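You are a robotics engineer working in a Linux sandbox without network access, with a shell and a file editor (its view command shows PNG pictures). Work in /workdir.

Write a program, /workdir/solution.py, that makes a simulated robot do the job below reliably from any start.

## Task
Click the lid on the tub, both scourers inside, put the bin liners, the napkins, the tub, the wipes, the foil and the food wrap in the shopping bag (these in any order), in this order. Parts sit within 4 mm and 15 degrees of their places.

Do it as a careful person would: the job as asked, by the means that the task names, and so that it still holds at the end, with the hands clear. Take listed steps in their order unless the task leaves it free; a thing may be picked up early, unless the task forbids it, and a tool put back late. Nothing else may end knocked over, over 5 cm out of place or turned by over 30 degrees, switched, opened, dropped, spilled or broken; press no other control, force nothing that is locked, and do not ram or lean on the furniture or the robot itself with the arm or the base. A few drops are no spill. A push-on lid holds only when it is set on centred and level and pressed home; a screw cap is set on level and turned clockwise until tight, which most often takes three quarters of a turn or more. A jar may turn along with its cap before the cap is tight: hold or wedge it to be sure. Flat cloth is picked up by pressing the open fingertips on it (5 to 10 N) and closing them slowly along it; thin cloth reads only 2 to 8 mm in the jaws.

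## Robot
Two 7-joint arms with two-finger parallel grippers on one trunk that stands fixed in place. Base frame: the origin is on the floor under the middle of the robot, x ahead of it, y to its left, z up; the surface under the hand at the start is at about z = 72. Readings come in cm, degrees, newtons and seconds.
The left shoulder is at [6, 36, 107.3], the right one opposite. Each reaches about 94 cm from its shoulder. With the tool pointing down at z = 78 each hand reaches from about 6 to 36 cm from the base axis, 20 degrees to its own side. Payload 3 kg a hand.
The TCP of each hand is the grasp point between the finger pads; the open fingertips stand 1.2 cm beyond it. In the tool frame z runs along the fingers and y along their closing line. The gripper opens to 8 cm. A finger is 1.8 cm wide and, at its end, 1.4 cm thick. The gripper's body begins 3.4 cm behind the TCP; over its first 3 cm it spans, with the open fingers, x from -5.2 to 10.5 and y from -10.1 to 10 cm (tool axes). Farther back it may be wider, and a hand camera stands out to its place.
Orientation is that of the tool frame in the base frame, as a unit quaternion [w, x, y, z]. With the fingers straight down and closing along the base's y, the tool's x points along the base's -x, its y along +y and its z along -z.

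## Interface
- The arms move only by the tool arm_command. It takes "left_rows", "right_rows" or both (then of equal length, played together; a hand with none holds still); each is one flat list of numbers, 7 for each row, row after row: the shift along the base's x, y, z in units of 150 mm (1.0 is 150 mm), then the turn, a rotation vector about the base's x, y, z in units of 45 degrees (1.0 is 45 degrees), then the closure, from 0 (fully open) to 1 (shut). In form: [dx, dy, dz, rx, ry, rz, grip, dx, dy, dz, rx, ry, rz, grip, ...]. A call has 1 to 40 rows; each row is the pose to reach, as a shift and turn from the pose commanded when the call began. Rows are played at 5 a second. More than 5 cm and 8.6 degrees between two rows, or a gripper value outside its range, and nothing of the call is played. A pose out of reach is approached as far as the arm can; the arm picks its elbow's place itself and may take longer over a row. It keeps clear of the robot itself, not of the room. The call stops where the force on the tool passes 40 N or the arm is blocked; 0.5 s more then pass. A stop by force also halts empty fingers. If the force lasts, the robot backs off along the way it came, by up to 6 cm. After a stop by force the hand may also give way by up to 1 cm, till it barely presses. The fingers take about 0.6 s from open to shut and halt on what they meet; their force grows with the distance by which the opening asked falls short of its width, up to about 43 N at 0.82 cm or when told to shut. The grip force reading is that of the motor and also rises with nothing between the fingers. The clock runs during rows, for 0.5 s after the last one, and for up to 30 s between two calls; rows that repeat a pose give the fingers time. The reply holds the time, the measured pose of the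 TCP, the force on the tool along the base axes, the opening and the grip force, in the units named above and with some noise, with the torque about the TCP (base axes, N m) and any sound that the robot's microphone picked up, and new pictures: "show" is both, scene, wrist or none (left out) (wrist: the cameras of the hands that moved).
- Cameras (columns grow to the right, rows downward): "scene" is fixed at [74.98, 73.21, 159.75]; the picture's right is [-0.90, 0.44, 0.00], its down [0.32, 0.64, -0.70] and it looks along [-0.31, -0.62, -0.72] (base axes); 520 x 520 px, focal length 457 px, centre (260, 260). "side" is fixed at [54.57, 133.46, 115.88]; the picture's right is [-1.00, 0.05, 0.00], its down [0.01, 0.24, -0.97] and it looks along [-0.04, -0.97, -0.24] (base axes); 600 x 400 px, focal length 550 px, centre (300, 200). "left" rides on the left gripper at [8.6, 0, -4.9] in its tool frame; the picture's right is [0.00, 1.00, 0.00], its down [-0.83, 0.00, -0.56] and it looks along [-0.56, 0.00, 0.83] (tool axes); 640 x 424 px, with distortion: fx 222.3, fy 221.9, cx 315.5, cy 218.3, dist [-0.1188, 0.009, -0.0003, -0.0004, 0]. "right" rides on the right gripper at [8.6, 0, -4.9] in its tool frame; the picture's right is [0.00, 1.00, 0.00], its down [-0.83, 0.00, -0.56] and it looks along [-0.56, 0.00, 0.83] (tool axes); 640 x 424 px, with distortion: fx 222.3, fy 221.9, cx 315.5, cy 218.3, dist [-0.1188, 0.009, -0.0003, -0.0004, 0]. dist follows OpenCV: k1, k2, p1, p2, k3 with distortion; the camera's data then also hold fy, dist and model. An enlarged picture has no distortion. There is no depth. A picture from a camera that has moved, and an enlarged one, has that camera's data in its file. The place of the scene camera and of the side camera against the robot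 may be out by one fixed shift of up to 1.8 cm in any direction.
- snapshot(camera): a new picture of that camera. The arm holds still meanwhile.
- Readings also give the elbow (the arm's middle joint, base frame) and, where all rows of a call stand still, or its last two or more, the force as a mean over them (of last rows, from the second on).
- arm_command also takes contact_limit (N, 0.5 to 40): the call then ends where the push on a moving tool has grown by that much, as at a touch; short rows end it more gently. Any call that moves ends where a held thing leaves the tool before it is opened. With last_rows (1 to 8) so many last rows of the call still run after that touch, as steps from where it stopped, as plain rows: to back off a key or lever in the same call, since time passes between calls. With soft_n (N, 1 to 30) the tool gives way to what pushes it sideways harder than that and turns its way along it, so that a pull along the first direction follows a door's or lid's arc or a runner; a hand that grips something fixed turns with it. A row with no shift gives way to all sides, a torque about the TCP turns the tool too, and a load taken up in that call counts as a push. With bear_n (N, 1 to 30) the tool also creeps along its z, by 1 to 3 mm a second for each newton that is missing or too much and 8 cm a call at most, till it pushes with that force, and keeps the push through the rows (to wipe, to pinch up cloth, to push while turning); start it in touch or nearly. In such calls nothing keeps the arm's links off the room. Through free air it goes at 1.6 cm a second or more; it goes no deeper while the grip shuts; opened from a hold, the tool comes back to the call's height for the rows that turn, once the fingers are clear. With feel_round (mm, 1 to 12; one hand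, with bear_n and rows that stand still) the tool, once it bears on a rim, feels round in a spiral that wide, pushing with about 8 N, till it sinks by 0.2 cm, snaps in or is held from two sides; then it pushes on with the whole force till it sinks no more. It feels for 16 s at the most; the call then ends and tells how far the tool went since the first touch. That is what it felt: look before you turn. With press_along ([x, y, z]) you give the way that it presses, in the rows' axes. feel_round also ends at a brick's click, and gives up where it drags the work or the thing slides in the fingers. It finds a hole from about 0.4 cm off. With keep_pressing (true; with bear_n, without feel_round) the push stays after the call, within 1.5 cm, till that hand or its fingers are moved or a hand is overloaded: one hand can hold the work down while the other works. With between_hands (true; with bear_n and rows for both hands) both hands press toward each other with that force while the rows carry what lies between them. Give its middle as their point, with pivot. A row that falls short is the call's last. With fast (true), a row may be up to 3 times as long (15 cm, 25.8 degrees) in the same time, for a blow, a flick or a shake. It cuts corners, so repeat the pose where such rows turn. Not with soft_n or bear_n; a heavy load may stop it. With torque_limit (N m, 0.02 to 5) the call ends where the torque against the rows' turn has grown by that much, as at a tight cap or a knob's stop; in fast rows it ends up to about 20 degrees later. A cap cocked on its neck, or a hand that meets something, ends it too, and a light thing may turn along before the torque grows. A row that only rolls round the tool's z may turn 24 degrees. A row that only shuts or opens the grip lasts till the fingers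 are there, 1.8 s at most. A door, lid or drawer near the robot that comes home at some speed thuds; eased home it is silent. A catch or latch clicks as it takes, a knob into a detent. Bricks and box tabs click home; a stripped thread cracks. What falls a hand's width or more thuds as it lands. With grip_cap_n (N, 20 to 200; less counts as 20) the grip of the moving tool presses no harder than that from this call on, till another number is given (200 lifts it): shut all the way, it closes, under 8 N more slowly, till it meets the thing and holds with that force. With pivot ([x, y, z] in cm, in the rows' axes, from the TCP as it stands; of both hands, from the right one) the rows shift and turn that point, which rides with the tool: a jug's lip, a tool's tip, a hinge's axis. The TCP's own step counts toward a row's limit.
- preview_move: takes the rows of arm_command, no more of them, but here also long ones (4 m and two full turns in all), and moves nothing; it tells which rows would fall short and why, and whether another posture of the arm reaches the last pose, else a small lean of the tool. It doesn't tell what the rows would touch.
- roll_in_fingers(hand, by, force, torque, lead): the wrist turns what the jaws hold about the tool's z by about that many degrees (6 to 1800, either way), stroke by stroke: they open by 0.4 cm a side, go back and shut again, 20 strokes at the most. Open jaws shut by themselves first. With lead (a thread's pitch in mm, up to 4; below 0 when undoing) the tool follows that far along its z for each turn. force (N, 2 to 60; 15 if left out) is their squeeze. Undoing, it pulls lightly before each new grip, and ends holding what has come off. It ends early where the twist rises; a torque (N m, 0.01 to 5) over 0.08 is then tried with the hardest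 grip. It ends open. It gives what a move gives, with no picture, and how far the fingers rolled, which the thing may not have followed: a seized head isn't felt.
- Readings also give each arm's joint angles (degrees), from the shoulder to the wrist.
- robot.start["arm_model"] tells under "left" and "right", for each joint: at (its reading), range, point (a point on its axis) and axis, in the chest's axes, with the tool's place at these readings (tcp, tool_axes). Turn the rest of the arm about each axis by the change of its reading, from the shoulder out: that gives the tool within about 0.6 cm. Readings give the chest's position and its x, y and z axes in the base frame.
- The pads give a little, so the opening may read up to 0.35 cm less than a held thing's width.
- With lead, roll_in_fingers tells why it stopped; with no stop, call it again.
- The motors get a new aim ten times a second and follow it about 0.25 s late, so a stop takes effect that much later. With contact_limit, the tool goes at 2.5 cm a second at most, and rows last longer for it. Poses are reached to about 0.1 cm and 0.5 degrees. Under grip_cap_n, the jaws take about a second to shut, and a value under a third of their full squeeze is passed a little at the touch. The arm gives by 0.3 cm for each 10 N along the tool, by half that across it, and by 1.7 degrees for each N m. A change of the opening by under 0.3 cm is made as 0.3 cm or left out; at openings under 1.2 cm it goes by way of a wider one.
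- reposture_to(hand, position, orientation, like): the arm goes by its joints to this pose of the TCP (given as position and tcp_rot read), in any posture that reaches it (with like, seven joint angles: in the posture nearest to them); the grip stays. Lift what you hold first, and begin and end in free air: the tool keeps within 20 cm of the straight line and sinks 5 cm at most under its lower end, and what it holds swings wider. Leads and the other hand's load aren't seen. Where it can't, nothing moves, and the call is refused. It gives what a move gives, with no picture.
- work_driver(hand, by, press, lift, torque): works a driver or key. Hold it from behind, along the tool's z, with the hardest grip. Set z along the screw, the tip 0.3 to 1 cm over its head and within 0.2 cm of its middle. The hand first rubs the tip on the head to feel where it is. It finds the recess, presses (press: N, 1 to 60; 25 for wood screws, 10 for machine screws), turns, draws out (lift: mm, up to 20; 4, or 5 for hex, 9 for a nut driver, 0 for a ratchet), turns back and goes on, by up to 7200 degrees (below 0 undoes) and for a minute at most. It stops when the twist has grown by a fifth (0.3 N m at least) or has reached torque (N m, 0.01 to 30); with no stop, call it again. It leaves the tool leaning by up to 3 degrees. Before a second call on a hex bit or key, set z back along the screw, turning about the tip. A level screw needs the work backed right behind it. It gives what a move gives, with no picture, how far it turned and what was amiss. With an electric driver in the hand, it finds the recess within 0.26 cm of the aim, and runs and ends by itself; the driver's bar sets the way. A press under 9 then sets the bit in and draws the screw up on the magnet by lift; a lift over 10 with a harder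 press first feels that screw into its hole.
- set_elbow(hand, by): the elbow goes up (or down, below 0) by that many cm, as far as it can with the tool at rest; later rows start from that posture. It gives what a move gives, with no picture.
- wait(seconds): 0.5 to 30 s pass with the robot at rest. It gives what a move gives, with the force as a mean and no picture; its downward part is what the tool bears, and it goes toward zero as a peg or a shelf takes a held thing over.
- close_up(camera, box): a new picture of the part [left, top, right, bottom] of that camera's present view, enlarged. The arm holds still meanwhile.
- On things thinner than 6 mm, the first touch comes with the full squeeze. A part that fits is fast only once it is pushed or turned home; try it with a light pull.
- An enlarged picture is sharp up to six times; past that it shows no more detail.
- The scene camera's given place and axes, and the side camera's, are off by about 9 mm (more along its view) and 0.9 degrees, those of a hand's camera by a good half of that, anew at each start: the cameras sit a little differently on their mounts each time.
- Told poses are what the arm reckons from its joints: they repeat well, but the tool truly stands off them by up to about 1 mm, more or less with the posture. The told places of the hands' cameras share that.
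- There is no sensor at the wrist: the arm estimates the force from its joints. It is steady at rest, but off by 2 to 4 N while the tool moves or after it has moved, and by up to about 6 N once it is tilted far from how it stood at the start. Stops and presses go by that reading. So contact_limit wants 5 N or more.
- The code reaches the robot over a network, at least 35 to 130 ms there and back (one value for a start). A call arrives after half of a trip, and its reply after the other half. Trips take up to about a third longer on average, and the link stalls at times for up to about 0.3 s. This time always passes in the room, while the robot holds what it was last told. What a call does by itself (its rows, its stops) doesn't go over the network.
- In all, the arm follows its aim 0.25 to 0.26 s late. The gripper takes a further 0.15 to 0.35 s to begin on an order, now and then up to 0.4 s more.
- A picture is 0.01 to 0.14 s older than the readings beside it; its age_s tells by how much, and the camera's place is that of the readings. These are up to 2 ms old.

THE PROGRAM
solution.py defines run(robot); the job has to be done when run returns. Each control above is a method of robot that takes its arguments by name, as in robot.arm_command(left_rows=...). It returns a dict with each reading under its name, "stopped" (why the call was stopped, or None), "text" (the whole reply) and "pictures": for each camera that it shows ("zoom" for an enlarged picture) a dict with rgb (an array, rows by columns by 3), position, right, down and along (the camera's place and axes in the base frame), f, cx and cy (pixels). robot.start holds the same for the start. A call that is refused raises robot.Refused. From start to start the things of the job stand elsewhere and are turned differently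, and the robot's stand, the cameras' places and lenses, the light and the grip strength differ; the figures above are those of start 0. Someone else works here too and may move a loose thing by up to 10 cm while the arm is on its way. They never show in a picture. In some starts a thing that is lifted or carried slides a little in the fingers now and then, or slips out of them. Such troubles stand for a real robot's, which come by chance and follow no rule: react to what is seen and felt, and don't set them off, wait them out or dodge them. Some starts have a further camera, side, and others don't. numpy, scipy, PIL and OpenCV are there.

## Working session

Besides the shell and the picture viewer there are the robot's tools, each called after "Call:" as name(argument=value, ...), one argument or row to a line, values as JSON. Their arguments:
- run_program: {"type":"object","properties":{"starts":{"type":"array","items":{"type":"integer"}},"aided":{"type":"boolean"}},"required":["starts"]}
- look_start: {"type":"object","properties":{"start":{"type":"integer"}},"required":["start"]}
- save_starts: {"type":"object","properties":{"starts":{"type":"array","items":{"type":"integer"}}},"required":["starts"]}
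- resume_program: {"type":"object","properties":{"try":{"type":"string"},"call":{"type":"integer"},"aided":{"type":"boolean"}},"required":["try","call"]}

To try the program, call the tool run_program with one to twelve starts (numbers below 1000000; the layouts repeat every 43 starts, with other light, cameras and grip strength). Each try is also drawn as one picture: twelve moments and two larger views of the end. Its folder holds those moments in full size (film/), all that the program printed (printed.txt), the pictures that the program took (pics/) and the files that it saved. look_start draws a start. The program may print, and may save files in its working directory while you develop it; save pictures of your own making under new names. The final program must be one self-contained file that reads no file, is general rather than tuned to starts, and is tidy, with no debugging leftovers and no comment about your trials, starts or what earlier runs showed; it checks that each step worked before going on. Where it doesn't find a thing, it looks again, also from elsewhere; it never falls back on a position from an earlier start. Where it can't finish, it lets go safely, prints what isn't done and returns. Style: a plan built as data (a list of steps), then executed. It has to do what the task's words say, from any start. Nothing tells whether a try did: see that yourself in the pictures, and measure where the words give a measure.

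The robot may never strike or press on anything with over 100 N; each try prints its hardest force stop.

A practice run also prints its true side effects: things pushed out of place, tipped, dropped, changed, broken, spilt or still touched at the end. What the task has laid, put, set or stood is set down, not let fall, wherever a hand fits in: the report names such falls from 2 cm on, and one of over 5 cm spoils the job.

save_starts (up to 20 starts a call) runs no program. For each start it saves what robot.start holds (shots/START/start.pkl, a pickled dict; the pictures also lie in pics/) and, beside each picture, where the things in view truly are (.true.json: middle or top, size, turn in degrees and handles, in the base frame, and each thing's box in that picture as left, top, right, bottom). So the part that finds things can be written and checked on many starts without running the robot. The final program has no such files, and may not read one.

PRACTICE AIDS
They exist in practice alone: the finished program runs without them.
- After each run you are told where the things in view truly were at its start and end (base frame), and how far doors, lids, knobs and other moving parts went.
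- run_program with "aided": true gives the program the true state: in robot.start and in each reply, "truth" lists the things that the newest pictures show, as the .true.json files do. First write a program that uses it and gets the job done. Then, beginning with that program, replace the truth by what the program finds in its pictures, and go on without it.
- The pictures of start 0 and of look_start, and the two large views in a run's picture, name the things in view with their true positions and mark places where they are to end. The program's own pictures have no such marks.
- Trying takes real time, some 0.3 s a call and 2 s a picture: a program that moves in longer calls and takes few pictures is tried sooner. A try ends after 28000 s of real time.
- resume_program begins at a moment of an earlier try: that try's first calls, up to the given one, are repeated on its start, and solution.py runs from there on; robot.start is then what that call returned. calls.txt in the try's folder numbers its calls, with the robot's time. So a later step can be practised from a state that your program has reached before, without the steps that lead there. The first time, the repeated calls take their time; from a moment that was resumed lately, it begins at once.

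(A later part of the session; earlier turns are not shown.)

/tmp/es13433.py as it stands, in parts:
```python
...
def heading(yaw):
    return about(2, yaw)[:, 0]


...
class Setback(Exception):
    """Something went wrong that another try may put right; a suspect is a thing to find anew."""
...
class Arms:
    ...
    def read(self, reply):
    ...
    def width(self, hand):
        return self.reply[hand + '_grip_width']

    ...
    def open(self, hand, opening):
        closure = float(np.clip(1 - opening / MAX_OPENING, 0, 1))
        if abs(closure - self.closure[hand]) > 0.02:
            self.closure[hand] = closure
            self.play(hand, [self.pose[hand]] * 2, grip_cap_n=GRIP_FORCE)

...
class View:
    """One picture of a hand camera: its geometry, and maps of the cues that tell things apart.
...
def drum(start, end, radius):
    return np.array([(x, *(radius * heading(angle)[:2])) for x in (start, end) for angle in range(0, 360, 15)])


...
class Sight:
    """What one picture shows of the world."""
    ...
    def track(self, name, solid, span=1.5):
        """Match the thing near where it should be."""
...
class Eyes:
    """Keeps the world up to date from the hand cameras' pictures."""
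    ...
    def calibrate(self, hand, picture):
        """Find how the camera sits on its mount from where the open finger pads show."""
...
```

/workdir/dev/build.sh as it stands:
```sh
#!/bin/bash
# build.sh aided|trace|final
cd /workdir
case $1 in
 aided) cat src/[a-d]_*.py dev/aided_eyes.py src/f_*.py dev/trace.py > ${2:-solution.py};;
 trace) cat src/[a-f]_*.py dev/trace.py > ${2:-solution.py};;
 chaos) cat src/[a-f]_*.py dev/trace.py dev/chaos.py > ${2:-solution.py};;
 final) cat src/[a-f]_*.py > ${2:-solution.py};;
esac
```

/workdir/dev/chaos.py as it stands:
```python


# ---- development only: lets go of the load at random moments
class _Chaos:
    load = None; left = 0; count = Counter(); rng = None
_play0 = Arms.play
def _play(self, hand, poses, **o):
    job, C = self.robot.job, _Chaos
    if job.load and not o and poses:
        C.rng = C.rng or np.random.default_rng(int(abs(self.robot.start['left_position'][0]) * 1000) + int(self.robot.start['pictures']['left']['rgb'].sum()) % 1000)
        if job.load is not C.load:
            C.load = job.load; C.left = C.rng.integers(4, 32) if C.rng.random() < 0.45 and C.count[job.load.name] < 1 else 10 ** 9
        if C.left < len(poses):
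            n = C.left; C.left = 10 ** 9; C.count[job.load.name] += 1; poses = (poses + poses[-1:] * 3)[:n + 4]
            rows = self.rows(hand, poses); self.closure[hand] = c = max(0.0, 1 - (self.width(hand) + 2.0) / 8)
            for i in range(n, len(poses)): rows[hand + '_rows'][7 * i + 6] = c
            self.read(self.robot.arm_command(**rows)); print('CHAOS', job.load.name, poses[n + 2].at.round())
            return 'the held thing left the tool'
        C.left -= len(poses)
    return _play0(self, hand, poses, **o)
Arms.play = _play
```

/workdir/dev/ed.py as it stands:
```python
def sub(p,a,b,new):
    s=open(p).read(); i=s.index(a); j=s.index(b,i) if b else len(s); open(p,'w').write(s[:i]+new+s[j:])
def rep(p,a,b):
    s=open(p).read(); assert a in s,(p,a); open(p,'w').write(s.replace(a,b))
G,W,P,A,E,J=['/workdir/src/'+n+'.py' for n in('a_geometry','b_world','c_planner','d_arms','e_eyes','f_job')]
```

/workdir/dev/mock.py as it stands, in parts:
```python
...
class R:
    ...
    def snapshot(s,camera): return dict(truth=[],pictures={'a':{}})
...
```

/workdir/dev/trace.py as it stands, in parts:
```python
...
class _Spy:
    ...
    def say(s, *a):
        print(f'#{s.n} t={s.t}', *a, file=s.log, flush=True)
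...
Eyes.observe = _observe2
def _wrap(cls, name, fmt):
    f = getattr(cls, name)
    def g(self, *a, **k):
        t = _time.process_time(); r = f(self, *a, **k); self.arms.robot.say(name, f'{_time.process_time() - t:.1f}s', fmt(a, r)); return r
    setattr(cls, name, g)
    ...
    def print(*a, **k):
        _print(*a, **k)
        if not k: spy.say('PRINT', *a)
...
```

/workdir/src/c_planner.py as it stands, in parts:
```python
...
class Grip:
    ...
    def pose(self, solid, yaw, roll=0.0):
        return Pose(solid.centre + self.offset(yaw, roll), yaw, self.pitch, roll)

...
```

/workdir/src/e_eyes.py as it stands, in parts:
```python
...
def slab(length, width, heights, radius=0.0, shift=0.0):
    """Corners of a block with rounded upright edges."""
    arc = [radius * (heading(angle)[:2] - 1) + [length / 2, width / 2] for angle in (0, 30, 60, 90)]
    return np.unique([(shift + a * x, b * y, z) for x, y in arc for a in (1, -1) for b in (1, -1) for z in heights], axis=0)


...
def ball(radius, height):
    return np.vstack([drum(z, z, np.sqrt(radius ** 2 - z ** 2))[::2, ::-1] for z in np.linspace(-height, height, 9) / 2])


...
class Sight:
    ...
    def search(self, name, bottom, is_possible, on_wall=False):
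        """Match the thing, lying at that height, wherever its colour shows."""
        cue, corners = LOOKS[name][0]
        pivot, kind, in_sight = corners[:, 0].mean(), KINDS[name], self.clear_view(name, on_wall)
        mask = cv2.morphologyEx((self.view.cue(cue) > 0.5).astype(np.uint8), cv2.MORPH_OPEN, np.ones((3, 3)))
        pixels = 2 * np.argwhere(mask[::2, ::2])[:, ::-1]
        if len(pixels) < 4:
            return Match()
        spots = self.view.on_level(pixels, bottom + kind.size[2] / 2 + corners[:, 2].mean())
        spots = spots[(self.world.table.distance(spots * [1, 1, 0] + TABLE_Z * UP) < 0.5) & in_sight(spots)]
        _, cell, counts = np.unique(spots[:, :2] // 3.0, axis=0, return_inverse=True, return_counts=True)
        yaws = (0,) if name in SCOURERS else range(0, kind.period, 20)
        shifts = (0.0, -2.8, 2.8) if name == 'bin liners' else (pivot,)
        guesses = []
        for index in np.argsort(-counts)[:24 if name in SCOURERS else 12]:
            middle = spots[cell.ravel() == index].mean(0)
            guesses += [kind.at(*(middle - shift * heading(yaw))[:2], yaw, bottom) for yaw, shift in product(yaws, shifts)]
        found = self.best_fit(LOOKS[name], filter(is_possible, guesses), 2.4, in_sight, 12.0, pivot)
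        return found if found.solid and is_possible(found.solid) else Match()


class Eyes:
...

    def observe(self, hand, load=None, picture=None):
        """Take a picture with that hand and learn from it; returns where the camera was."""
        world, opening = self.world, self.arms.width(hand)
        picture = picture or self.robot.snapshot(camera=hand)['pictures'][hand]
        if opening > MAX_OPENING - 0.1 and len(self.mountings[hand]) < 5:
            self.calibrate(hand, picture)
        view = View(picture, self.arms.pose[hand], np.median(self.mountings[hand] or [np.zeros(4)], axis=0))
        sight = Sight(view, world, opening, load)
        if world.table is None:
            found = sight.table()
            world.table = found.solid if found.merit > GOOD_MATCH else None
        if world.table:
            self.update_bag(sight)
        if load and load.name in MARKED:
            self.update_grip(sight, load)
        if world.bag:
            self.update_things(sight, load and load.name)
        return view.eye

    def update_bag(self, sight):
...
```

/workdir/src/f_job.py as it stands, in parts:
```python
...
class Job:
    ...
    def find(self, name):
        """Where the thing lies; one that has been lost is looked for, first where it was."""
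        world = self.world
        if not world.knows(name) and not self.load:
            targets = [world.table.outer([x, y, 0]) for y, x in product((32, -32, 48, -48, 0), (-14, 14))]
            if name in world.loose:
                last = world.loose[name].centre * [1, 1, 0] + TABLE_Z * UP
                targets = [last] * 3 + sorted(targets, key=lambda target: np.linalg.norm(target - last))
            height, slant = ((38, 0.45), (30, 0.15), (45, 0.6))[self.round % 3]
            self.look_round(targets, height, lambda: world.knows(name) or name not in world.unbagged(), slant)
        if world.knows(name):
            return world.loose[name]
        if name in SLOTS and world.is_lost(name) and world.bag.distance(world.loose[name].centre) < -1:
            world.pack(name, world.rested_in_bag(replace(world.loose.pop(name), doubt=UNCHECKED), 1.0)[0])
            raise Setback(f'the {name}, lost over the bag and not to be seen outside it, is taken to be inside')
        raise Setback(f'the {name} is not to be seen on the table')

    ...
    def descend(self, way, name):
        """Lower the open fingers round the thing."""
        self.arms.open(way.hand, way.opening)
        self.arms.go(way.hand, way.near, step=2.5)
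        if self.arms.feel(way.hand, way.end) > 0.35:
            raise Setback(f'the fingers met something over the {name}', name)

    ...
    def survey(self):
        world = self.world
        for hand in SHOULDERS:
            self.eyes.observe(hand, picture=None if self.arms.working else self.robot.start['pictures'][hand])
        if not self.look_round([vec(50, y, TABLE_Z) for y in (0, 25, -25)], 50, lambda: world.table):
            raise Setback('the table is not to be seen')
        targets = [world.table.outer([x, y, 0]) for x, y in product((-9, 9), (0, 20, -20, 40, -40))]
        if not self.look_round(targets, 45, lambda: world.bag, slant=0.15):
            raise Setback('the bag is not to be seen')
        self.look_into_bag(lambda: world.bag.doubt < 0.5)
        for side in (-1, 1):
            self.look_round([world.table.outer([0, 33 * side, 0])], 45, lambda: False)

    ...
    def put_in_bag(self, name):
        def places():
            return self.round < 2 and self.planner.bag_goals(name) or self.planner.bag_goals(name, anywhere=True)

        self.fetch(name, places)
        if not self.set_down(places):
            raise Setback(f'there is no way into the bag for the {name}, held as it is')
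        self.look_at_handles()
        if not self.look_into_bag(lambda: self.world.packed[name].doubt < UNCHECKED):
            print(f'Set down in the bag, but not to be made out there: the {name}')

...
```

Call:
run_program(
  starts=[139,182,145,146,189,156,225,140],
  aided=true,
)

```text
start 139: the program ran to its end; ended at 54 s after 28 calls; force stops 0; side effects: none; picture: runs/067_start139/film.png
truly, at the start (base frame, cm): tub middle [38.7, 65.8, 73.0], turned -15.0 degrees; steel scourer middle [50.7, 72.9, 73.7], turned 163.0 degrees; steel scourer middle [41.0, 56.9, 73.7], turned 24.0 degrees; tub lid middle [63.4, 48.4, 73.4], turned 69.0 degrees; bin liners middle [61.8, 77.6, 74.6], turned 129.0 degrees; shopping bag middle [42.4, 36.0, 79.2]; napkins middle [65.8, 6.8, 74.1], turned 78.0 degrees; wipes middle [53.5, 6.9, 73.6], turned 171.0 degrees; foil middle [31.5, 3.5, 74.1], turned -91.0 degrees; food wrap middle [43.9, 1.0, 74.1], turned -1.0 degrees
truly, at the end (base frame, cm): tub middle [38.7, 65.8, 73.0], turned -15.0 degrees; steel scourer middle [50.7, 72.9, 73.7], turned 163.0 degrees; steel scourer middle [41.0, 56.9, 73.7], turned 24.0 degrees; tub lid middle [63.4, 48.4, 73.4], turned 69.0 degrees; bin liners middle [61.8, 77.6, 74.6], turned 129.0 degrees; shopping bag middle [41.7, 36.0, 79.3]; napkins middle [65.8, 6.8, 74.1], turned 78.0 degrees; wipes middle [53.5, 6.9, 73.6], turned 171.0 degrees; foil middle [31.5, 3.5, 74.1], turned -91.0 degrees; food wrap middle [43.9, 1.0, 74.1], turned -1.0 degrees
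left [20.65 35.78 94.53] opened [[41.7, 36.0, 79.2]] half up [[41.7, 36.0, 79.3]]
Done.
end 53.8

start 182: the program ran to its end; ended at 55 s after 28 calls; force stops 0; side effects: none; picture: runs/067_start182/film.png
truly, at the start (base frame, cm): tub middle [38.7, 65.8, 73.0], turned -15.0 degrees; steel scourer middle [50.7, 72.9, 73.7], turned 163.0 degrees; steel scourer middle [41.0, 56.9, 73.7], turned 24.0 degrees; tub lid middle [63.4, 48.4, 73.4], turned 69.0 degrees; bin liners middle [61.8, 77.6, 74.6], turned 129.0 degrees; shopping bag middle [42.4, 36.0, 79.2]; napkins middle [65.8, 6.8, 74.1], turned 78.0 degrees; wipes middle [53.5, 6.9, 73.6], turned 171.0 degrees; foil middle [31.5, 3.5, 74.1], turned -91.0 degrees; food wrap middle [43.9, 1.0, 74.1], turned -1.0 degrees
truly, at the end (base frame, cm): tub middle [38.7, 65.8, 73.0], turned -15.0 degrees; steel scourer middle [50.7, 72.9, 73.7], turned 163.0 degrees; steel scourer middle [41.0, 56.9, 73.7], turned 24.0 degrees; tub lid middle [63.4, 48.4, 73.4], turned 69.0 degrees; bin liners middle [61.8, 77.6, 74.6], turned 129.0 degrees; shopping bag middle [41.7, 36.0, 79.3]; napkins middle [65.8, 6.8, 74.1], turned 78.0 degrees; wipes middle [53.5, 6.9, 73.6], turned 171.0 degrees; foil middle [31.5, 3.5, 74.1], turned -91.0 degrees; food wrap middle [43.9, 1.0, 74.1], turned -1.0 degrees
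left [20.71 36.15 94.55] opened [[41.7, 36.0, 79.2]] half up [[41.7, 36.0, 79.3]]
Done.
end 54.9

start 145: the program ran to its end; ended at 53 s after 28 calls; force stops 0; side effects: none; picture: runs/067_start145/film.png
truly, at the start (base frame, cm): tub middle [53.8, 9.1, 73.0], turned -77.0 degrees; steel scourer middle [72.7, -3.3, 73.7], turned 98.0 degrees; steel scourer middle [55.5, -5.7, 73.7], turned -105.0 degrees; tub lid middle [41.1, 11.7, 73.4], turned -25.0 degrees; bin liners middle [46.5, -8.1, 74.6], turned -85.0 degrees; shopping bag middle [47.5, -29.0, 79.2]; napkins middle [59.1, -52.3, 74.1], turned 38.0 degrees; wipes middle [57.6, -66.7, 73.6], turned -67.0 degrees; foil middle [36.6, -70.0, 74.1], turned -77.0 degrees; food wrap middle [46.5, -60.3, 74.1], turned 178.0 degrees
truly, at the end (base frame, cm): tub middle [53.8, 9.1, 73.0], turned -77.0 degrees; steel scourer middle [72.7, -3.3, 73.7], turned 98.0 degrees; steel scourer middle [55.5, -5.7, 73.7], turned -105.0 degrees; tub lid middle [41.1, 11.7, 73.4], turned -25.0 degrees; bin liners middle [46.5, -8.1, 74.6], turned -85.0 degrees; shopping bag middle [46.7, -29.0, 79.3]; napkins middle [59.1, -52.3, 74.1], turned 38.0 degrees; wipes middle [57.6, -66.7, 73.6], turned -67.0 degrees; foil middle [36.6, -70.0, 74.1], turned -77.0 degrees; food wrap middle [46.5, -60.3, 74.1], turned 178.0 degrees
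right [ 25.56 -28.97  94.5 ] opened [[46.7, -29.0, 79.3]] half up [[46.7, -29.0, 79.3]]
Done.
end 52.9

start 146: the program ran to its end; ended at 49 s after 25 calls; force stops 0; side effects: none; picture: runs/067_start146/film.png
truly, at the start (base frame, cm): tub middle [42.0, -23.0, 73.0], turned 10.0 degrees; steel scourer middle [31.4, -20.7, 73.7], turned 47.0 degrees; steel scourer middle [37.2, -9.9, 73.7], turned -94.0 degrees; tub lid middle [55.8, -1.2, 73.4], turned -158.0 degrees; bin liners middle [60.7, -11.9, 74.6], turned -65.0 degrees; shopping bag middle [42.4, -44.0, 79.2]; napkins middle [60.5, -58.9, 74.1], turned 86.0 degrees; wipes middle [56.4, -87.8, 73.6], turned 146.0 degrees; foil middle [31.9, -82.9, 74.1], turned 90.0 degrees; food wrap middle [38.5, -72.6, 74.1], turned -178.0 degrees
truly, at the end (base frame, cm): tub middle [42.0, -23.0, 73.0], turned 10.0 degrees; steel scourer middle [31.4, -20.7, 73.7], turned 47.0 degrees; steel scourer middle [37.2, -9.9, 73.7], turned -94.0 degrees; tub lid middle [55.8, -1.2, 73.4], turned -158.0 degrees; bin liners middle [60.7, -11.9, 74.6], turned -65.0 degrees; shopping bag middle [41.7, -44.0, 79.3]; napkins middle [60.5, -58.9, 74.1], turned 86.0 degrees; wipes middle [56.4, -87.8, 73.6], turned 146.0 degrees; foil middle [31.9, -82.9, 74.1], turned 90.0 degrees; food wrap middle [38.5, -72.6, 74.1], turned -178.0 degrees
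right [ 21.01 -44.03  94.55] opened [[41.7, -44.0, 79.2]] half up [[41.7, -44.0, 79.3]]
Done.
end 49.3

start 189: the program ran to its end; ended at 53 s after 28 calls; force stops 0; side effects: none; picture: runs/067_start189/film.png
truly, at the start (base frame, cm): tub middle [42.0, -23.0, 73.0], turned 10.0 degrees; steel scourer middle [31.4, -20.7, 73.7], turned 47.0 degrees; steel scourer middle [37.2, -9.9, 73.7], turned -93.0 degrees; tub lid middle [55.8, -1.2, 73.4], turned -158.0 degrees; bin liners middle [60.7, -11.8, 74.6], turned -65.0 degrees; shopping bag middle [42.5, -44.0, 79.2]; napkins middle [60.6, -58.9, 74.1], turned 86.0 degrees; wipes middle [56.5, -87.8, 73.6], turned 146.0 degrees; foil middle [32.0, -82.9, 74.1], turned 90.0 degrees; food wrap middle [38.5, -72.6, 74.1], turned -177.0 degrees
truly, at the end (base frame, cm): tub middle [42.0, -23.0, 73.0], turned 10.0 degrees; steel scourer middle [31.4, -20.7, 73.7], turned 47.0 degrees; steel scourer middle [37.2, -9.9, 73.7], turned -93.0 degrees; tub lid middle [55.8, -1.2, 73.4], turned -158.0 degrees; bin liners middle [60.7, -11.8, 74.6], turned -65.0 degrees; shopping bag middle [41.7, -44.0, 79.3]; napkins middle [60.6, -58.9, 74.1], turned 86.0 degrees; wipes middle [56.5, -87.8, 73.6], turned 146.0 degrees; foil middle [32.0, -82.9, 74.1], turned 90.0 degrees; food wrap middle [38.5, -72.6, 74.1], turned -177.0 degrees
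right [ 20.82 -43.99  94.48] opened [[41.7, -44.0, 79.2]] half up [[41.7, -44.0, 79.3]]
Done.
end 52.9

start 156: the program ran to its end; ended at 49 s after 28 calls; force stops 0; side effects: none; picture: runs/067_start156/film.png
truly, at the start (base frame, cm): tub middle [48.2, -8.0, 73.0], turned -165.0 degrees; steel scourer middle [63.5, 1.9, 73.7], turned 56.0 degrees; steel scourer middle [34.9, 6.2, 73.7], turned 170.0 degrees; tub lid middle [44.7, 8.9, 73.4], turned 79.0 degrees; bin liners middle [79.1, -10.8, 74.6], turned -62.0 degrees; shopping bag middle [47.5, -29.0, 79.2]; napkins middle [79.0, -39.9, 74.1], turned 33.0 degrees; wipes middle [59.2, -66.0, 73.6], turned 95.0 degrees; foil middle [37.2, -63.1, 74.1], turned 85.0 degrees; food wrap middle [45.5, -62.7, 74.1], turned -176.0 degrees
truly, at the end (base frame, cm): tub middle [48.2, -8.0, 73.0], turned -165.0 degrees; steel scourer middle [63.5, 1.9, 73.7], turned 56.0 degrees; steel scourer middle [34.9, 6.2, 73.7], turned 170.0 degrees; tub lid middle [44.7, 8.9, 73.4], turned 79.0 degrees; bin liners middle [79.1, -10.8, 74.6], turned -62.0 degrees; shopping bag middle [46.7, -29.0, 79.3]; napkins middle [79.0, -39.9, 74.1], turned 33.0 degrees; wipes middle [59.2, -66.0, 73.6], turned 95.0 degrees; foil middle [37.2, -63.1, 74.1], turned 85.0 degrees; food wrap middle [45.5, -62.7, 74.1], turned -176.0 degrees
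right [ 25.59 -28.93  94.48] opened [[46.7, -29.0, 79.2]] half up [[46.7, -29.0, 79.3]]
Done.
end 48.8

start 225: the program ran to its end; ended at 49 s after 28 calls; force stops 0; side effects: none; picture: runs/067_start225/film.png
truly, at the start (base frame, cm): tub middle [38.7, 65.8, 73.0], turned -15.0 degrees; steel scourer middle [50.7, 72.9, 73.7], turned 163.0 degrees; steel scourer middle [41.0, 56.9, 73.7], turned 24.0 degrees; tub lid middle [63.4, 48.4, 73.4], turned 69.0 degrees; bin liners middle [61.8, 77.6, 74.6], turned 129.0 degrees; shopping bag middle [42.4, 36.0, 79.2]; napkins middle [65.8, 6.8, 74.1], turned 78.0 degrees; wipes middle [53.5, 6.9, 73.6], turned 171.0 degrees; foil middle [31.5, 3.5, 74.1], turned -91.0 degrees; food wrap middle [43.9, 1.0, 74.1], turned -1.0 degrees
truly, at the end (base frame, cm): tub middle [38.7, 65.8, 73.0], turned -15.0 degrees; steel scourer middle [50.7, 72.9, 73.7], turned 163.0 degrees; steel scourer middle [41.0, 56.9, 73.7], turned 24.0 degrees; tub lid middle [63.4, 48.4, 73.4], turned 69.0 degrees; bin liners middle [61.8, 77.6, 74.6], turned 129.0 degrees; shopping bag middle [41.7, 36.0, 79.3]; napkins middle [65.8, 6.8, 74.1], turned 78.0 degrees; wipes middle [53.5, 6.9, 73.6], turned 171.0 degrees; foil middle [31.5, 3.5, 74.1], turned -91.0 degrees; food wrap middle [43.9, 1.0, 74.1], turned -1.0 degrees
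left [20.79 35.95 94.47] opened [[41.7, 36.0, 79.2]] half up [[41.7, 36.0, 79.3]]
Done.
end 49.2

start 140: the program ran to its end; ended at 50 s after 28 calls; force stops 0; side effects: none; picture: runs/067_start140/film.png
truly, at the start (base frame, cm): tub middle [35.8, 16.4, 73.0], turned -168.0 degrees; steel scourer middle [38.3, 34.2, 73.7], turned -141.0 degrees; steel scourer middle [34.5, 25.0, 73.7], turned -17.0 degrees; tub lid middle [61.0, 26.4, 73.4], turned -79.0 degrees; bin liners middle [52.0, 7.9, 74.6], turned 161.0 degrees; shopping bag middle [42.4, -14.0, 79.2]; napkins middle [58.1, -28.5, 74.1], turned -96.0 degrees; wipes middle [70.3, -48.7, 73.6], turned 159.0 degrees; foil middle [31.5, -57.0, 74.1], turned 85.0 degrees; food wrap middle [40.3, -43.2, 74.1], turned 169.0 degrees
truly, at the end (base frame, cm): tub middle [35.8, 16.4, 73.0], turned -168.0 degrees; steel scourer middle [38.3, 34.2, 73.7], turned -141.0 degrees; steel scourer middle [34.5, 25.0, 73.7], turned -17.0 degrees; tub lid middle [61.0, 26.4, 73.4], turned -79.0 degrees; bin liners middle [52.0, 7.9, 74.6], turned 161.0 degrees; shopping bag middle [41.7, -14.0, 79.3]; napkins middle [58.1, -28.5, 74.1], turned -96.0 degrees; wipes middle [70.3, -48.7, 73.6], turned 159.0 degrees; foil middle [31.5, -57.0, 74.1], turned 85.0 degrees; food wrap middle [40.3, -43.2, 74.1], turned 169.0 degrees
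right [ 20.8  -13.81  94.51] opened [[41.7, -14.0, 79.2]] half up [[41.7, -14.0, 79.3]]
Done.
end 50.4
```

```bash
cd /workdir; python3 - <<'E'
exec(open('/workdir/dev/ed.py').read())
sub(E,"    def observe(self, hand, load=None, picture=None):","        if world.table is None:",'''    def look(self, hand, load=None, picture=None):
        """The sight from that hand's camera."""
        opening = self.arms.width(hand)
        picture = picture or self.robot.snapshot(camera=hand)['pictures'][hand]
        if opening > MAX_OPENING - 0.1 and len(self.mountings[hand]) < 5:
            self.calibrate(hand, picture)
        view = View(picture, self.arms.pose[hand], np.median(self.mountings[hand] or [np.zeros(4)], axis=0))
        return Sight(view, self.world, opening, load)

    def has_moved(self, hand, name):
        known = self.world.loose[name]
        found = self.look(hand).track(name, known)
        return found.merit < POOR_MATCH or found.is_sure and np.linalg.norm(found.solid.centre - known.centre) > 0.9

    def observe(self, hand, load=None, picture=None):
        """Learn from a picture of that hand's camera; returns where the camera was."""
        world, sight = self.world, self.look(hand, load, picture)
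''')
rep(E,"        return view.eye\n","        return sight.view.eye\n")
rep(J,'''        """Lower the open fingers round the thing."""
        self.arms.open(way.hand, way.opening)
        self.arms.go(way.hand, way.near, step=2.5)
''','''        """Lower the open fingers round the thing, with a last look from just over it."""
        self.arms.open(way.hand, way.opening)
        self.arms.go(way.hand, way.near, step=2.5)
        if self.round == 0 and self.eyes.has_moved(way.hand, name):
            raise Setback(f'the {name} has moved', name)
''')
rep('/workdir/dev/trace.py',"def _wrap(cls, name, fmt):",'''def _moved(self, hand, name):
    known = self.world.loose[name]; f = self.look(hand).track(name, known); s = self.robot.shots[-1]
    s.update(mount=np.median(self.mountings[hand] or [np.zeros(4)], axis=0), table=dict(vars(self.world.table)), covered=self.world.covered)
    d = np.linalg.norm(f.solid.centre - known.centre)
    self.robot.say('LASTLOOK', name, f'| merit {f.merit:.2f} seen {f.seen:.2f} doubt {f.solid.doubt:.2f} shift {d:.2f}')
    return f.merit < POOR_MATCH or f.is_sure and d > 0.9
Eyes.has_moved = _moved
def _wrap(cls, name, fmt):''')
E
dev/build.sh trace; python3 -c "import ast;ast.parse(open('solution.py').read())"
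```

```text
(no output)
```

Call:
run_program(
  starts=[99,96,108,109,110,111,112,113],
  aided=true,
)

```text
start 99: the program ran to its end; ended at 488 s after 377 calls; force stops 0; side effects: none; picture: runs/068_start99/film.png
truly, at the start (base frame, cm): tub middle [55.5, 19.7, 73.0], turned -29.0 degrees; steel scourer middle [41.7, 16.4, 73.7], turned 20.0 degrees; steel scourer middle [56.0, 39.9, 73.7], turned -85.0 degrees; tub lid middle [45.2, 33.5, 73.4], turned -9.0 degrees; bin liners middle [75.2, 20.1, 74.6], turned -157.0 degrees; shopping bag middle [52.4, -4.0, 79.2]; napkins middle [67.8, -33.1, 74.1], turned -118.0 degrees; wipes middle [65.3, -49.1, 73.6], turned 130.0 degrees; foil middle [42.1, -40.0, 74.1], turned -93.0 degrees; food wrap middle [52.5, -39.9, 74.1], turned -167.0 degrees
truly, at the end (base frame, cm): tub middle [54.3, -5.0, 81.0], turned 40.0 degrees; steel scourer middle [56.3, -3.7, 82.1], turned 141.0 degrees; steel scourer middle [52.5, -6.8, 81.9], turned 48.0 degrees; tub lid middle [54.4, -5.2, 82.8], turned 40.0 degrees; bin liners middle [48.2, 4.9, 74.6], turned 134.0 degrees; shopping bag middle [51.7, -4.0, 79.3]; napkins middle [55.8, -0.4, 78.3]; wipes middle [52.8, -8.6, 77.8]; foil middle [50.9, -2.6, 74.2], turned -139.0 degrees; food wrap middle [52.5, -9.9, 74.2], turned -52.0 degrees
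Done.
end 487.6

start 96: the program ran to its end; ended at 499 s after 414 calls; force stops 0; side effects: none; picture: runs/068_start96/film.png
truly, at the start (base frame, cm): tub middle [38.7, 65.8, 73.0], turned -15.0 degrees; steel scourer middle [50.7, 72.9, 73.7], turned 163.0 degrees; steel scourer middle [41.0, 56.9, 73.7], turned 24.0 degrees; tub lid middle [63.4, 48.4, 73.4], turned 69.0 degrees; bin liners middle [61.8, 77.6, 74.6], turned 129.0 degrees; shopping bag middle [42.4, 36.0, 79.2]; napkins middle [65.8, 6.8, 74.1], turned 78.0 degrees; wipes middle [53.5, 6.9, 73.6], turned 171.0 degrees; foil middle [31.5, 3.5, 74.1], turned -91.0 degrees; food wrap middle [43.9, 1.0, 74.1], turned -1.0 degrees
truly, at the end (base frame, cm): tub middle [43.6, 35.2, 81.1], turned 43.0 degrees; steel scourer middle [45.3, 36.6, 82.3], turned -148.0 degrees; steel scourer middle [41.7, 33.3, 81.9], turned 157.0 degrees; tub lid middle [43.6, 35.0, 82.9], turned 42.0 degrees; bin liners middle [38.8, 44.1, 74.6], turned -46.0 degrees; shopping bag middle [41.7, 36.0, 79.3]; napkins middle [45.3, 38.7, 78.3]; wipes middle [42.6, 31.1, 77.8]; foil middle [41.4, 36.9, 74.1], turned -138.0 degrees; food wrap middle [42.3, 29.2, 74.2], turned 129.0 degrees
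Setback: the napkins has moved
Done.
end 499.4

start 108: the program ran to its end; ended at 444 s after 358 calls; force stops 0; side effects: none; picture: runs/068_start108/film.png
truly, at the start (base frame, cm): tub middle [35.9, 21.6, 73.0], turned -102.0 degrees; steel scourer middle [57.0, 29.9, 73.7], turned -77.0 degrees; steel scourer middle [32.2, 35.3, 73.7], turned 72.0 degrees; tub lid middle [47.6, 27.0, 73.4], turned -110.0 degrees; bin liners middle [63.3, 13.3, 74.6], turned 153.0 degrees; shopping bag middle [42.4, -4.0, 79.2]; napkins middle [53.4, -24.1, 74.1], turned 8.0 degrees; wipes middle [67.0, -41.3, 73.6], turned -176.0 degrees; foil middle [32.0, -41.0, 74.1], turned 94.0 degrees; food wrap middle [42.3, -39.3, 74.1], turned 179.0 degrees
truly, at the end (base frame, cm): tub middle [43.6, -5.1, 81.1], turned -142.0 degrees; steel scourer middle [41.8, -6.9, 82.0], turned -153.0 degrees; steel scourer middle [45.6, -3.9, 82.2], turned -66.0 degrees; tub lid middle [43.7, -5.4, 82.9], turned -142.0 degrees; bin liners middle [38.7, 4.2, 74.6], turned -46.0 degrees; shopping bag middle [41.7, -3.9, 79.3]; napkins middle [45.6, -1.3, 78.3]; wipes middle [42.4, -9.1, 77.8]; foil middle [41.9, -3.0, 74.2], turned -137.0 degrees; food wrap middle [42.4, -11.2, 74.2], turned 130.0 degrees
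Done.
end 443.5

start 109: the program ran to its end; ended at 531 s after 390 calls; force stops 0; side effects: none; picture: runs/068_start109/film.png
truly, at the start (base frame, cm): tub middle [60.9, 13.7, 73.0], turned 13.0 degrees; steel scourer middle [32.9, 30.2, 73.7], turned 38.0 degrees; steel scourer middle [45.1, 26.0, 73.7], turned -34.0 degrees; tub lid middle [62.0, 32.0, 73.4], turned -145.0 degrees; bin liners middle [68.6, 0.9, 74.6], turned -28.0 degrees; shopping bag middle [47.4, -9.0, 79.2]; napkins middle [62.6, -32.3, 74.1], turned -144.0 degrees; wipes middle [61.0, -52.8, 73.6], turned -8.0 degrees; foil middle [35.8, -36.6, 74.1], turned -92.0 degrees; food wrap middle [43.7, -40.8, 74.1], turned -172.0 degrees
truly, at the end (base frame, cm): tub middle [48.9, -9.9, 81.0], turned -141.0 degrees; steel scourer middle [50.9, -8.6, 82.2], turned -103.0 degrees; steel scourer middle [47.0, -11.7, 82.0], turned -174.0 degrees; tub lid middle [49.0, -10.1, 82.8], turned 39.0 degrees; bin liners middle [44.1, -0.3, 74.6], turned -46.0 degrees; shopping bag middle [46.7, -9.0, 79.3]; napkins middle [50.8, -5.5, 78.3]; wipes middle [47.2, -13.6, 77.8]; foil middle [46.3, -8.1, 74.1], turned -138.0 degrees; food wrap middle [47.4, -15.6, 74.2], turned -51.0 degrees
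Done.
end 530.9

start 110: the program ran to its end; ended at 518 s after 395 calls; force stops 0; side effects: none; picture: runs/068_start110/film.png
truly, at the start (base frame, cm): tub middle [56.2, 23.3, 73.0], turned -16.0 degrees; steel scourer middle [66.6, 26.8, 73.7], turned -32.0 degrees; steel scourer middle [36.3, 16.7, 73.7], turned -53.0 degrees; tub lid middle [59.8, 44.8, 73.4], turned 52.0 degrees; bin liners middle [75.2, 16.1, 74.6], turned -142.0 degrees; shopping bag middle [52.4, -4.0, 79.2]; napkins middle [71.8, -29.1, 74.1], turned 126.0 degrees; wipes middle [83.6, -37.3, 73.6], turned 168.0 degrees; foil middle [43.0, -32.8, 74.1], turned -89.0 degrees; food wrap middle [51.0, -36.2, 74.1], turned 176.0 degrees
truly, at the end (base frame, cm): tub middle [54.0, -4.6, 81.0], turned 41.0 degrees; steel scourer middle [52.1, -6.4, 81.9], turned 70.0 degrees; steel scourer middle [55.9, -3.2, 82.2], turned 79.0 degrees; tub lid middle [54.0, -4.7, 82.8], turned -139.0 degrees; bin liners middle [47.9, 4.9, 74.6], turned 133.0 degrees; shopping bag middle [51.7, -3.9, 79.3]; napkins middle [55.8, -0.2, 78.3]; wipes middle [52.7, -8.5, 77.8]; foil middle [51.6, -2.0, 74.1], turned -149.0 degrees; food wrap middle [52.3, -10.3, 74.2], turned 129.0 degrees
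Setback: the left hand stopped: stopped in row 8 (left hand): the held thing left the tool; the commanded pose is now the measured one
Done.
end 517.6

start 111: the program ran to its end; ended at 437 s after 356 calls; force stops 0; side effects: none; picture: runs/068_start111/film.png
truly, at the start (base frame, cm): tub middle [52.9, 30.5, 73.0], turned 177.0 degrees; steel scourer middle [55.2, 44.1, 73.7], turned -59.0 degrees; steel scourer middle [42.4, 34.7, 73.7], turned -22.0 degrees; tub lid middle [74.4, 14.0, 73.4], turned 97.0 degrees; bin liners middle [65.6, 41.4, 74.6], turned 13.0 degrees; shopping bag middle [47.4, 1.0, 79.2]; napkins middle [72.7, -21.3, 74.1], turned 73.0 degrees; wipes middle [59.2, -47.8, 73.6], turned 83.0 degrees; foil middle [37.6, -33.9, 74.1], turned -97.0 degrees; food wrap middle [51.5, -27.6, 74.1], turned 170.0 degrees
truly, at the end (base frame, cm): tub middle [48.7, 0.3, 81.1], turned -140.0 degrees; steel scourer middle [50.5, 1.6, 82.3], turned -16.0 degrees; steel scourer middle [46.8, -1.6, 81.9], turned 20.0 degrees; tub lid middle [48.7, 0.1, 82.9], turned -140.0 degrees; bin liners middle [43.7, 9.2, 74.6], turned -46.0 degrees; shopping bag middle [46.7, 1.0, 79.3]; napkins middle [50.6, 4.5, 78.3]; wipes middle [47.3, -3.3, 77.8]; foil middle [45.5, 1.9, 74.2], turned -139.0 degrees; food wrap middle [48.0, -4.2, 74.2], turned 129.0 degrees
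Done.
end 436.9

start 112: the program ran to its end; ended at 480 s after 381 calls; force stops 0; side effects: none; picture: runs/068_start112/film.png
truly, at the start (base frame, cm): tub middle [65.4, 12.0, 73.0], turned 31.0 degrees; steel scourer middle [51.8, 7.6, 73.7], turned -42.0 degrees; steel scourer middle [77.5, 9.5, 73.7], turned 57.0 degrees; tub lid middle [63.5, 28.1, 73.4], turned 179.0 degrees; bin liners middle [81.9, 27.3, 74.6], turned 168.0 degrees; shopping bag middle [62.4, -14.0, 79.2]; napkins middle [83.5, -33.9, 74.1], turned 35.0 degrees; wipes middle [78.4, -53.5, 73.6], turned 61.0 degrees; foil middle [53.2, -46.9, 74.1], turned 87.0 degrees; food wrap middle [60.7, -49.0, 74.1], turned 177.0 degrees
truly, at the end (base frame, cm): tub middle [63.3, -14.6, 81.0], turned -138.0 degrees; steel scourer middle [65.2, -13.2, 82.2], turned 103.0 degrees; steel scourer middle [61.6, -16.4, 81.9], turned -140.0 degrees; tub lid middle [63.4, -14.8, 82.8], turned 42.0 degrees; bin liners middle [58.6, -5.5, 74.6], turned -45.0 degrees; shopping bag middle [61.6, -13.6, 79.3]; napkins middle [65.4, -10.2, 78.3]; wipes middle [62.2, -18.4, 77.8]; foil middle [61.5, -12.0, 74.2], turned 42.0 degrees; food wrap middle [62.2, -20.7, 74.2], turned 129.0 degrees
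Done.
end 480.4

start 113: the program ran to its end; ended at 535 s after 409 calls; force stops 0; side effects: none; picture: runs/068_start113/film.png
truly, at the start (base frame, cm): tub middle [48.2, -8.0, 73.0], turned -165.0 degrees; steel scourer middle [63.5, 1.9, 73.7], turned 56.0 degrees; steel scourer middle [34.9, 6.2, 73.7], turned 170.0 degrees; tub lid middle [44.7, 8.9, 73.4], turned 79.0 degrees; bin liners middle [79.1, -10.8, 74.6], turned -62.0 degrees; shopping bag middle [47.5, -29.0, 79.2]; napkins middle [79.0, -39.9, 74.1], turned 33.0 degrees; wipes middle [59.2, -66.0, 73.6], turned 95.0 degrees; foil middle [37.2, -63.1, 74.1], turned 85.0 degrees; food wrap middle [45.5, -62.7, 74.1], turned -176.0 degrees
truly, at the end (base frame, cm): tub middle [46.4, -30.6, 81.0], turned 46.0 degrees; steel scourer middle [44.7, -32.6, 81.8], turned 80.0 degrees; steel scourer middle [48.1, -29.1, 82.3], turned 126.0 degrees; tub lid middle [46.4, -30.8, 82.8], turned 46.0 degrees; bin liners middle [44.5, -21.7, 74.6], turned -46.0 degrees; shopping bag middle [46.7, -28.9, 79.3]; napkins middle [50.6, -26.3, 78.3]; wipes middle [47.4, -33.9, 77.8]; foil middle [46.4, -28.2, 74.1], turned 42.0 degrees; food wrap middle [47.3, -36.2, 74.2], turned 128.0 degrees
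Setback: the foil slipped out
Done.
end 535.1
```

```bash
cd /workdir; cat > dev/last.py <<'E'
import sys,glob,re,numpy as np
from collections import defaultdict
R=defaultdict(list)
for p in sys.argv[1:]:
  for f in sorted(glob.glob(f'/workdir/runs/{p}*/log.txt')):
    for m in re.finditer(r'#(\d+) \S+ LASTLOOK (.*?) \| merit (\S+) seen (\S+) doubt (\S+) shift (\S+)',open(f).read()):
        v=[float(x) for x in m.groups()[2:]]; R[m[2]].append(v)
        if v[0]<.55 or v[3]>.6: print(f[14:-8],m[0])
for k,v in R.items():
    v=np.array(v); print(k,len(v),'merit',np.percentile(v[:,0],[0,20,50]).round(2),'seen',np.percentile(v[:,1],[0,50]).round(2),'shift',np.percentile(v[:,3],[50,80,100]).round(2))
E
python3 dev/last.py 068
```

```text
068_start96 #343 t=425.4 LASTLOOK napkins | merit 0.14 seen 0.92 doubt 0.18 shift 2.69
first scourer 8 merit [0.82 0.84 0.86] seen [1. 1.] shift [0.08 0.11 0.12]
second scourer 8 merit [0.82 0.85 0.86] seen [1. 1.] shift [0.06 0.08 0.21]
lid 8 merit [0.92 0.94 0.95] seen [1. 1.] shift [0.04 0.05 0.12]
closed tub 17 merit [0.69 0.72 0.76] seen [1. 1.] shift [0.07 0.09 0.15]
food wrap 8 merit [0.67 0.76 0.88] seen [0.78 0.98] shift [0.05 0.1  0.22]
bin liners 8 merit [0.61 0.64 0.74] seen [1. 1.] shift [0.06 0.1  0.26]
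foil 8 merit [0.77 0.8  0.86] seen [0.73 0.89] shift [0.1  0.12 0.14]
wipes 8 merit [0.81 0.83 0.84] seen [1. 1.] shift [0.07 0.1  0.12]
napkins 9 merit [0.14 0.56 0.74] seen [0.92 1.  ] shift [0.05 0.1  2.69]
tub 5 merit [0.76 0.76 0.77] seen [1. 1.] shift [0.06 0.08 0.09]
```

```bash
cd /workdir; python3 - <<'E'
exec(open('/workdir/dev/ed.py').read())
rep(J,"f'the {name} has moved'","f'the place of the {name} has changed'")
rep(J,"f'the {name}, lost over the bag and not to be seen outside it, is taken to be inside'","f'no sign of the {name}, lost over the bag, on the table: counted as in the bag'")
rep(J,"f'the {name} is not to be seen on the table'","f'no sign of the {name} on the table'")
rep(J,"'the table is not to be seen'","'no sign of the table'")
rep(J,"'the bag is not to be seen'","'no sign of the bag'")
rep(J,"f'there is no way into the bag for the {name}, held as it is'","f'there is no way into the bag for the {name} in this grip'")
E
dev/build.sh final /tmp/f.py; awk 'length>120{print FILENAME": "FNR": "length}' src/*.py; python3 -m pyflakes /tmp/f.py 2>&1 | head; python3 - <<'E'
import re,ast
from collections import Counter
s=open('/tmp/f.py').read(); c=Counter(re.findall(r'[A-Za-z_]\w*',s)); t=ast.parse(s)
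names=set()
for n in ast.walk(t):
    if isinstance(n,(ast.FunctionDef,ast.ClassDef)): names.add(n.name)
    elif isinstance(n,ast.Name) and isinstance(n.ctx,ast.Store): names.add(n.id)
    elif isinstance(n,ast.alias): names.add(n.asname or n.name)
    elif isinstance(n,ast.arg): names.add(n.arg)
print([n for n in names if c[n]<2])
for f in ast.walk(t):
    if isinstance(f,ast.FunctionDef):
        st={n.id for n in ast.walk(f) if isinstance(n,ast.Name) and isinstance(n.ctx,ast.Store)}|{a.arg for a in f.args.args}
        ld={n.id for n in ast.walk(f) if isinstance(n,ast.Name) and isinstance(n.ctx,ast.Load)}
        if st-ld-{'_','self'}: print(f.name,st-ld-{'_','self'})
E
```

```text
src/e_eyes.py: 183: 124
src/e_eyes.py: 191: 121
src/e_eyes.py: 363: 123
python3.13: No module named pyflakes
['run']
```

```bash
cd /workdir; python3 - <<'E'
exec(open('/workdir/dev/ed.py').read())
rep(E,"""    return np.unique([(shift + a * x, b * y, z) for x, y in arc for a in (1, -1) for b in (1, -1) for z in heights], axis=0)
""","""    corners = [(shift + a * x, b * y, z) for (x, y), a, b, z in product(arc, (1, -1), (1, -1), heights)]
    return np.unique(corners, axis=0)
""")
rep(E,"""    return np.vstack([drum(z, z, np.sqrt(radius ** 2 - z ** 2))[::2, ::-1] for z in np.linspace(-height, height, 9) / 2])
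""","""    levels = np.linspace(-height / 2, height / 2, 9)
    return np.vstack([drum(z, z, np.sqrt(radius ** 2 - z ** 2))[::2, ::-1] for z in levels])
""")
rep(E,"""            guesses += [kind.at(*(middle - shift * heading(yaw))[:2], yaw, bottom) for yaw, shift in product(yaws, shifts)]
""","""            guesses += [kind.at(*(middle - shift * heading(yaw))[:2], yaw, bottom)
                        for yaw, shift in product(yaws, shifts)]
""")
E
dev/build.sh trace; python3 -c "import solution"; rm -rf __pycache__; cp -r src /tmp/src_069
```

```text
(no output)
```

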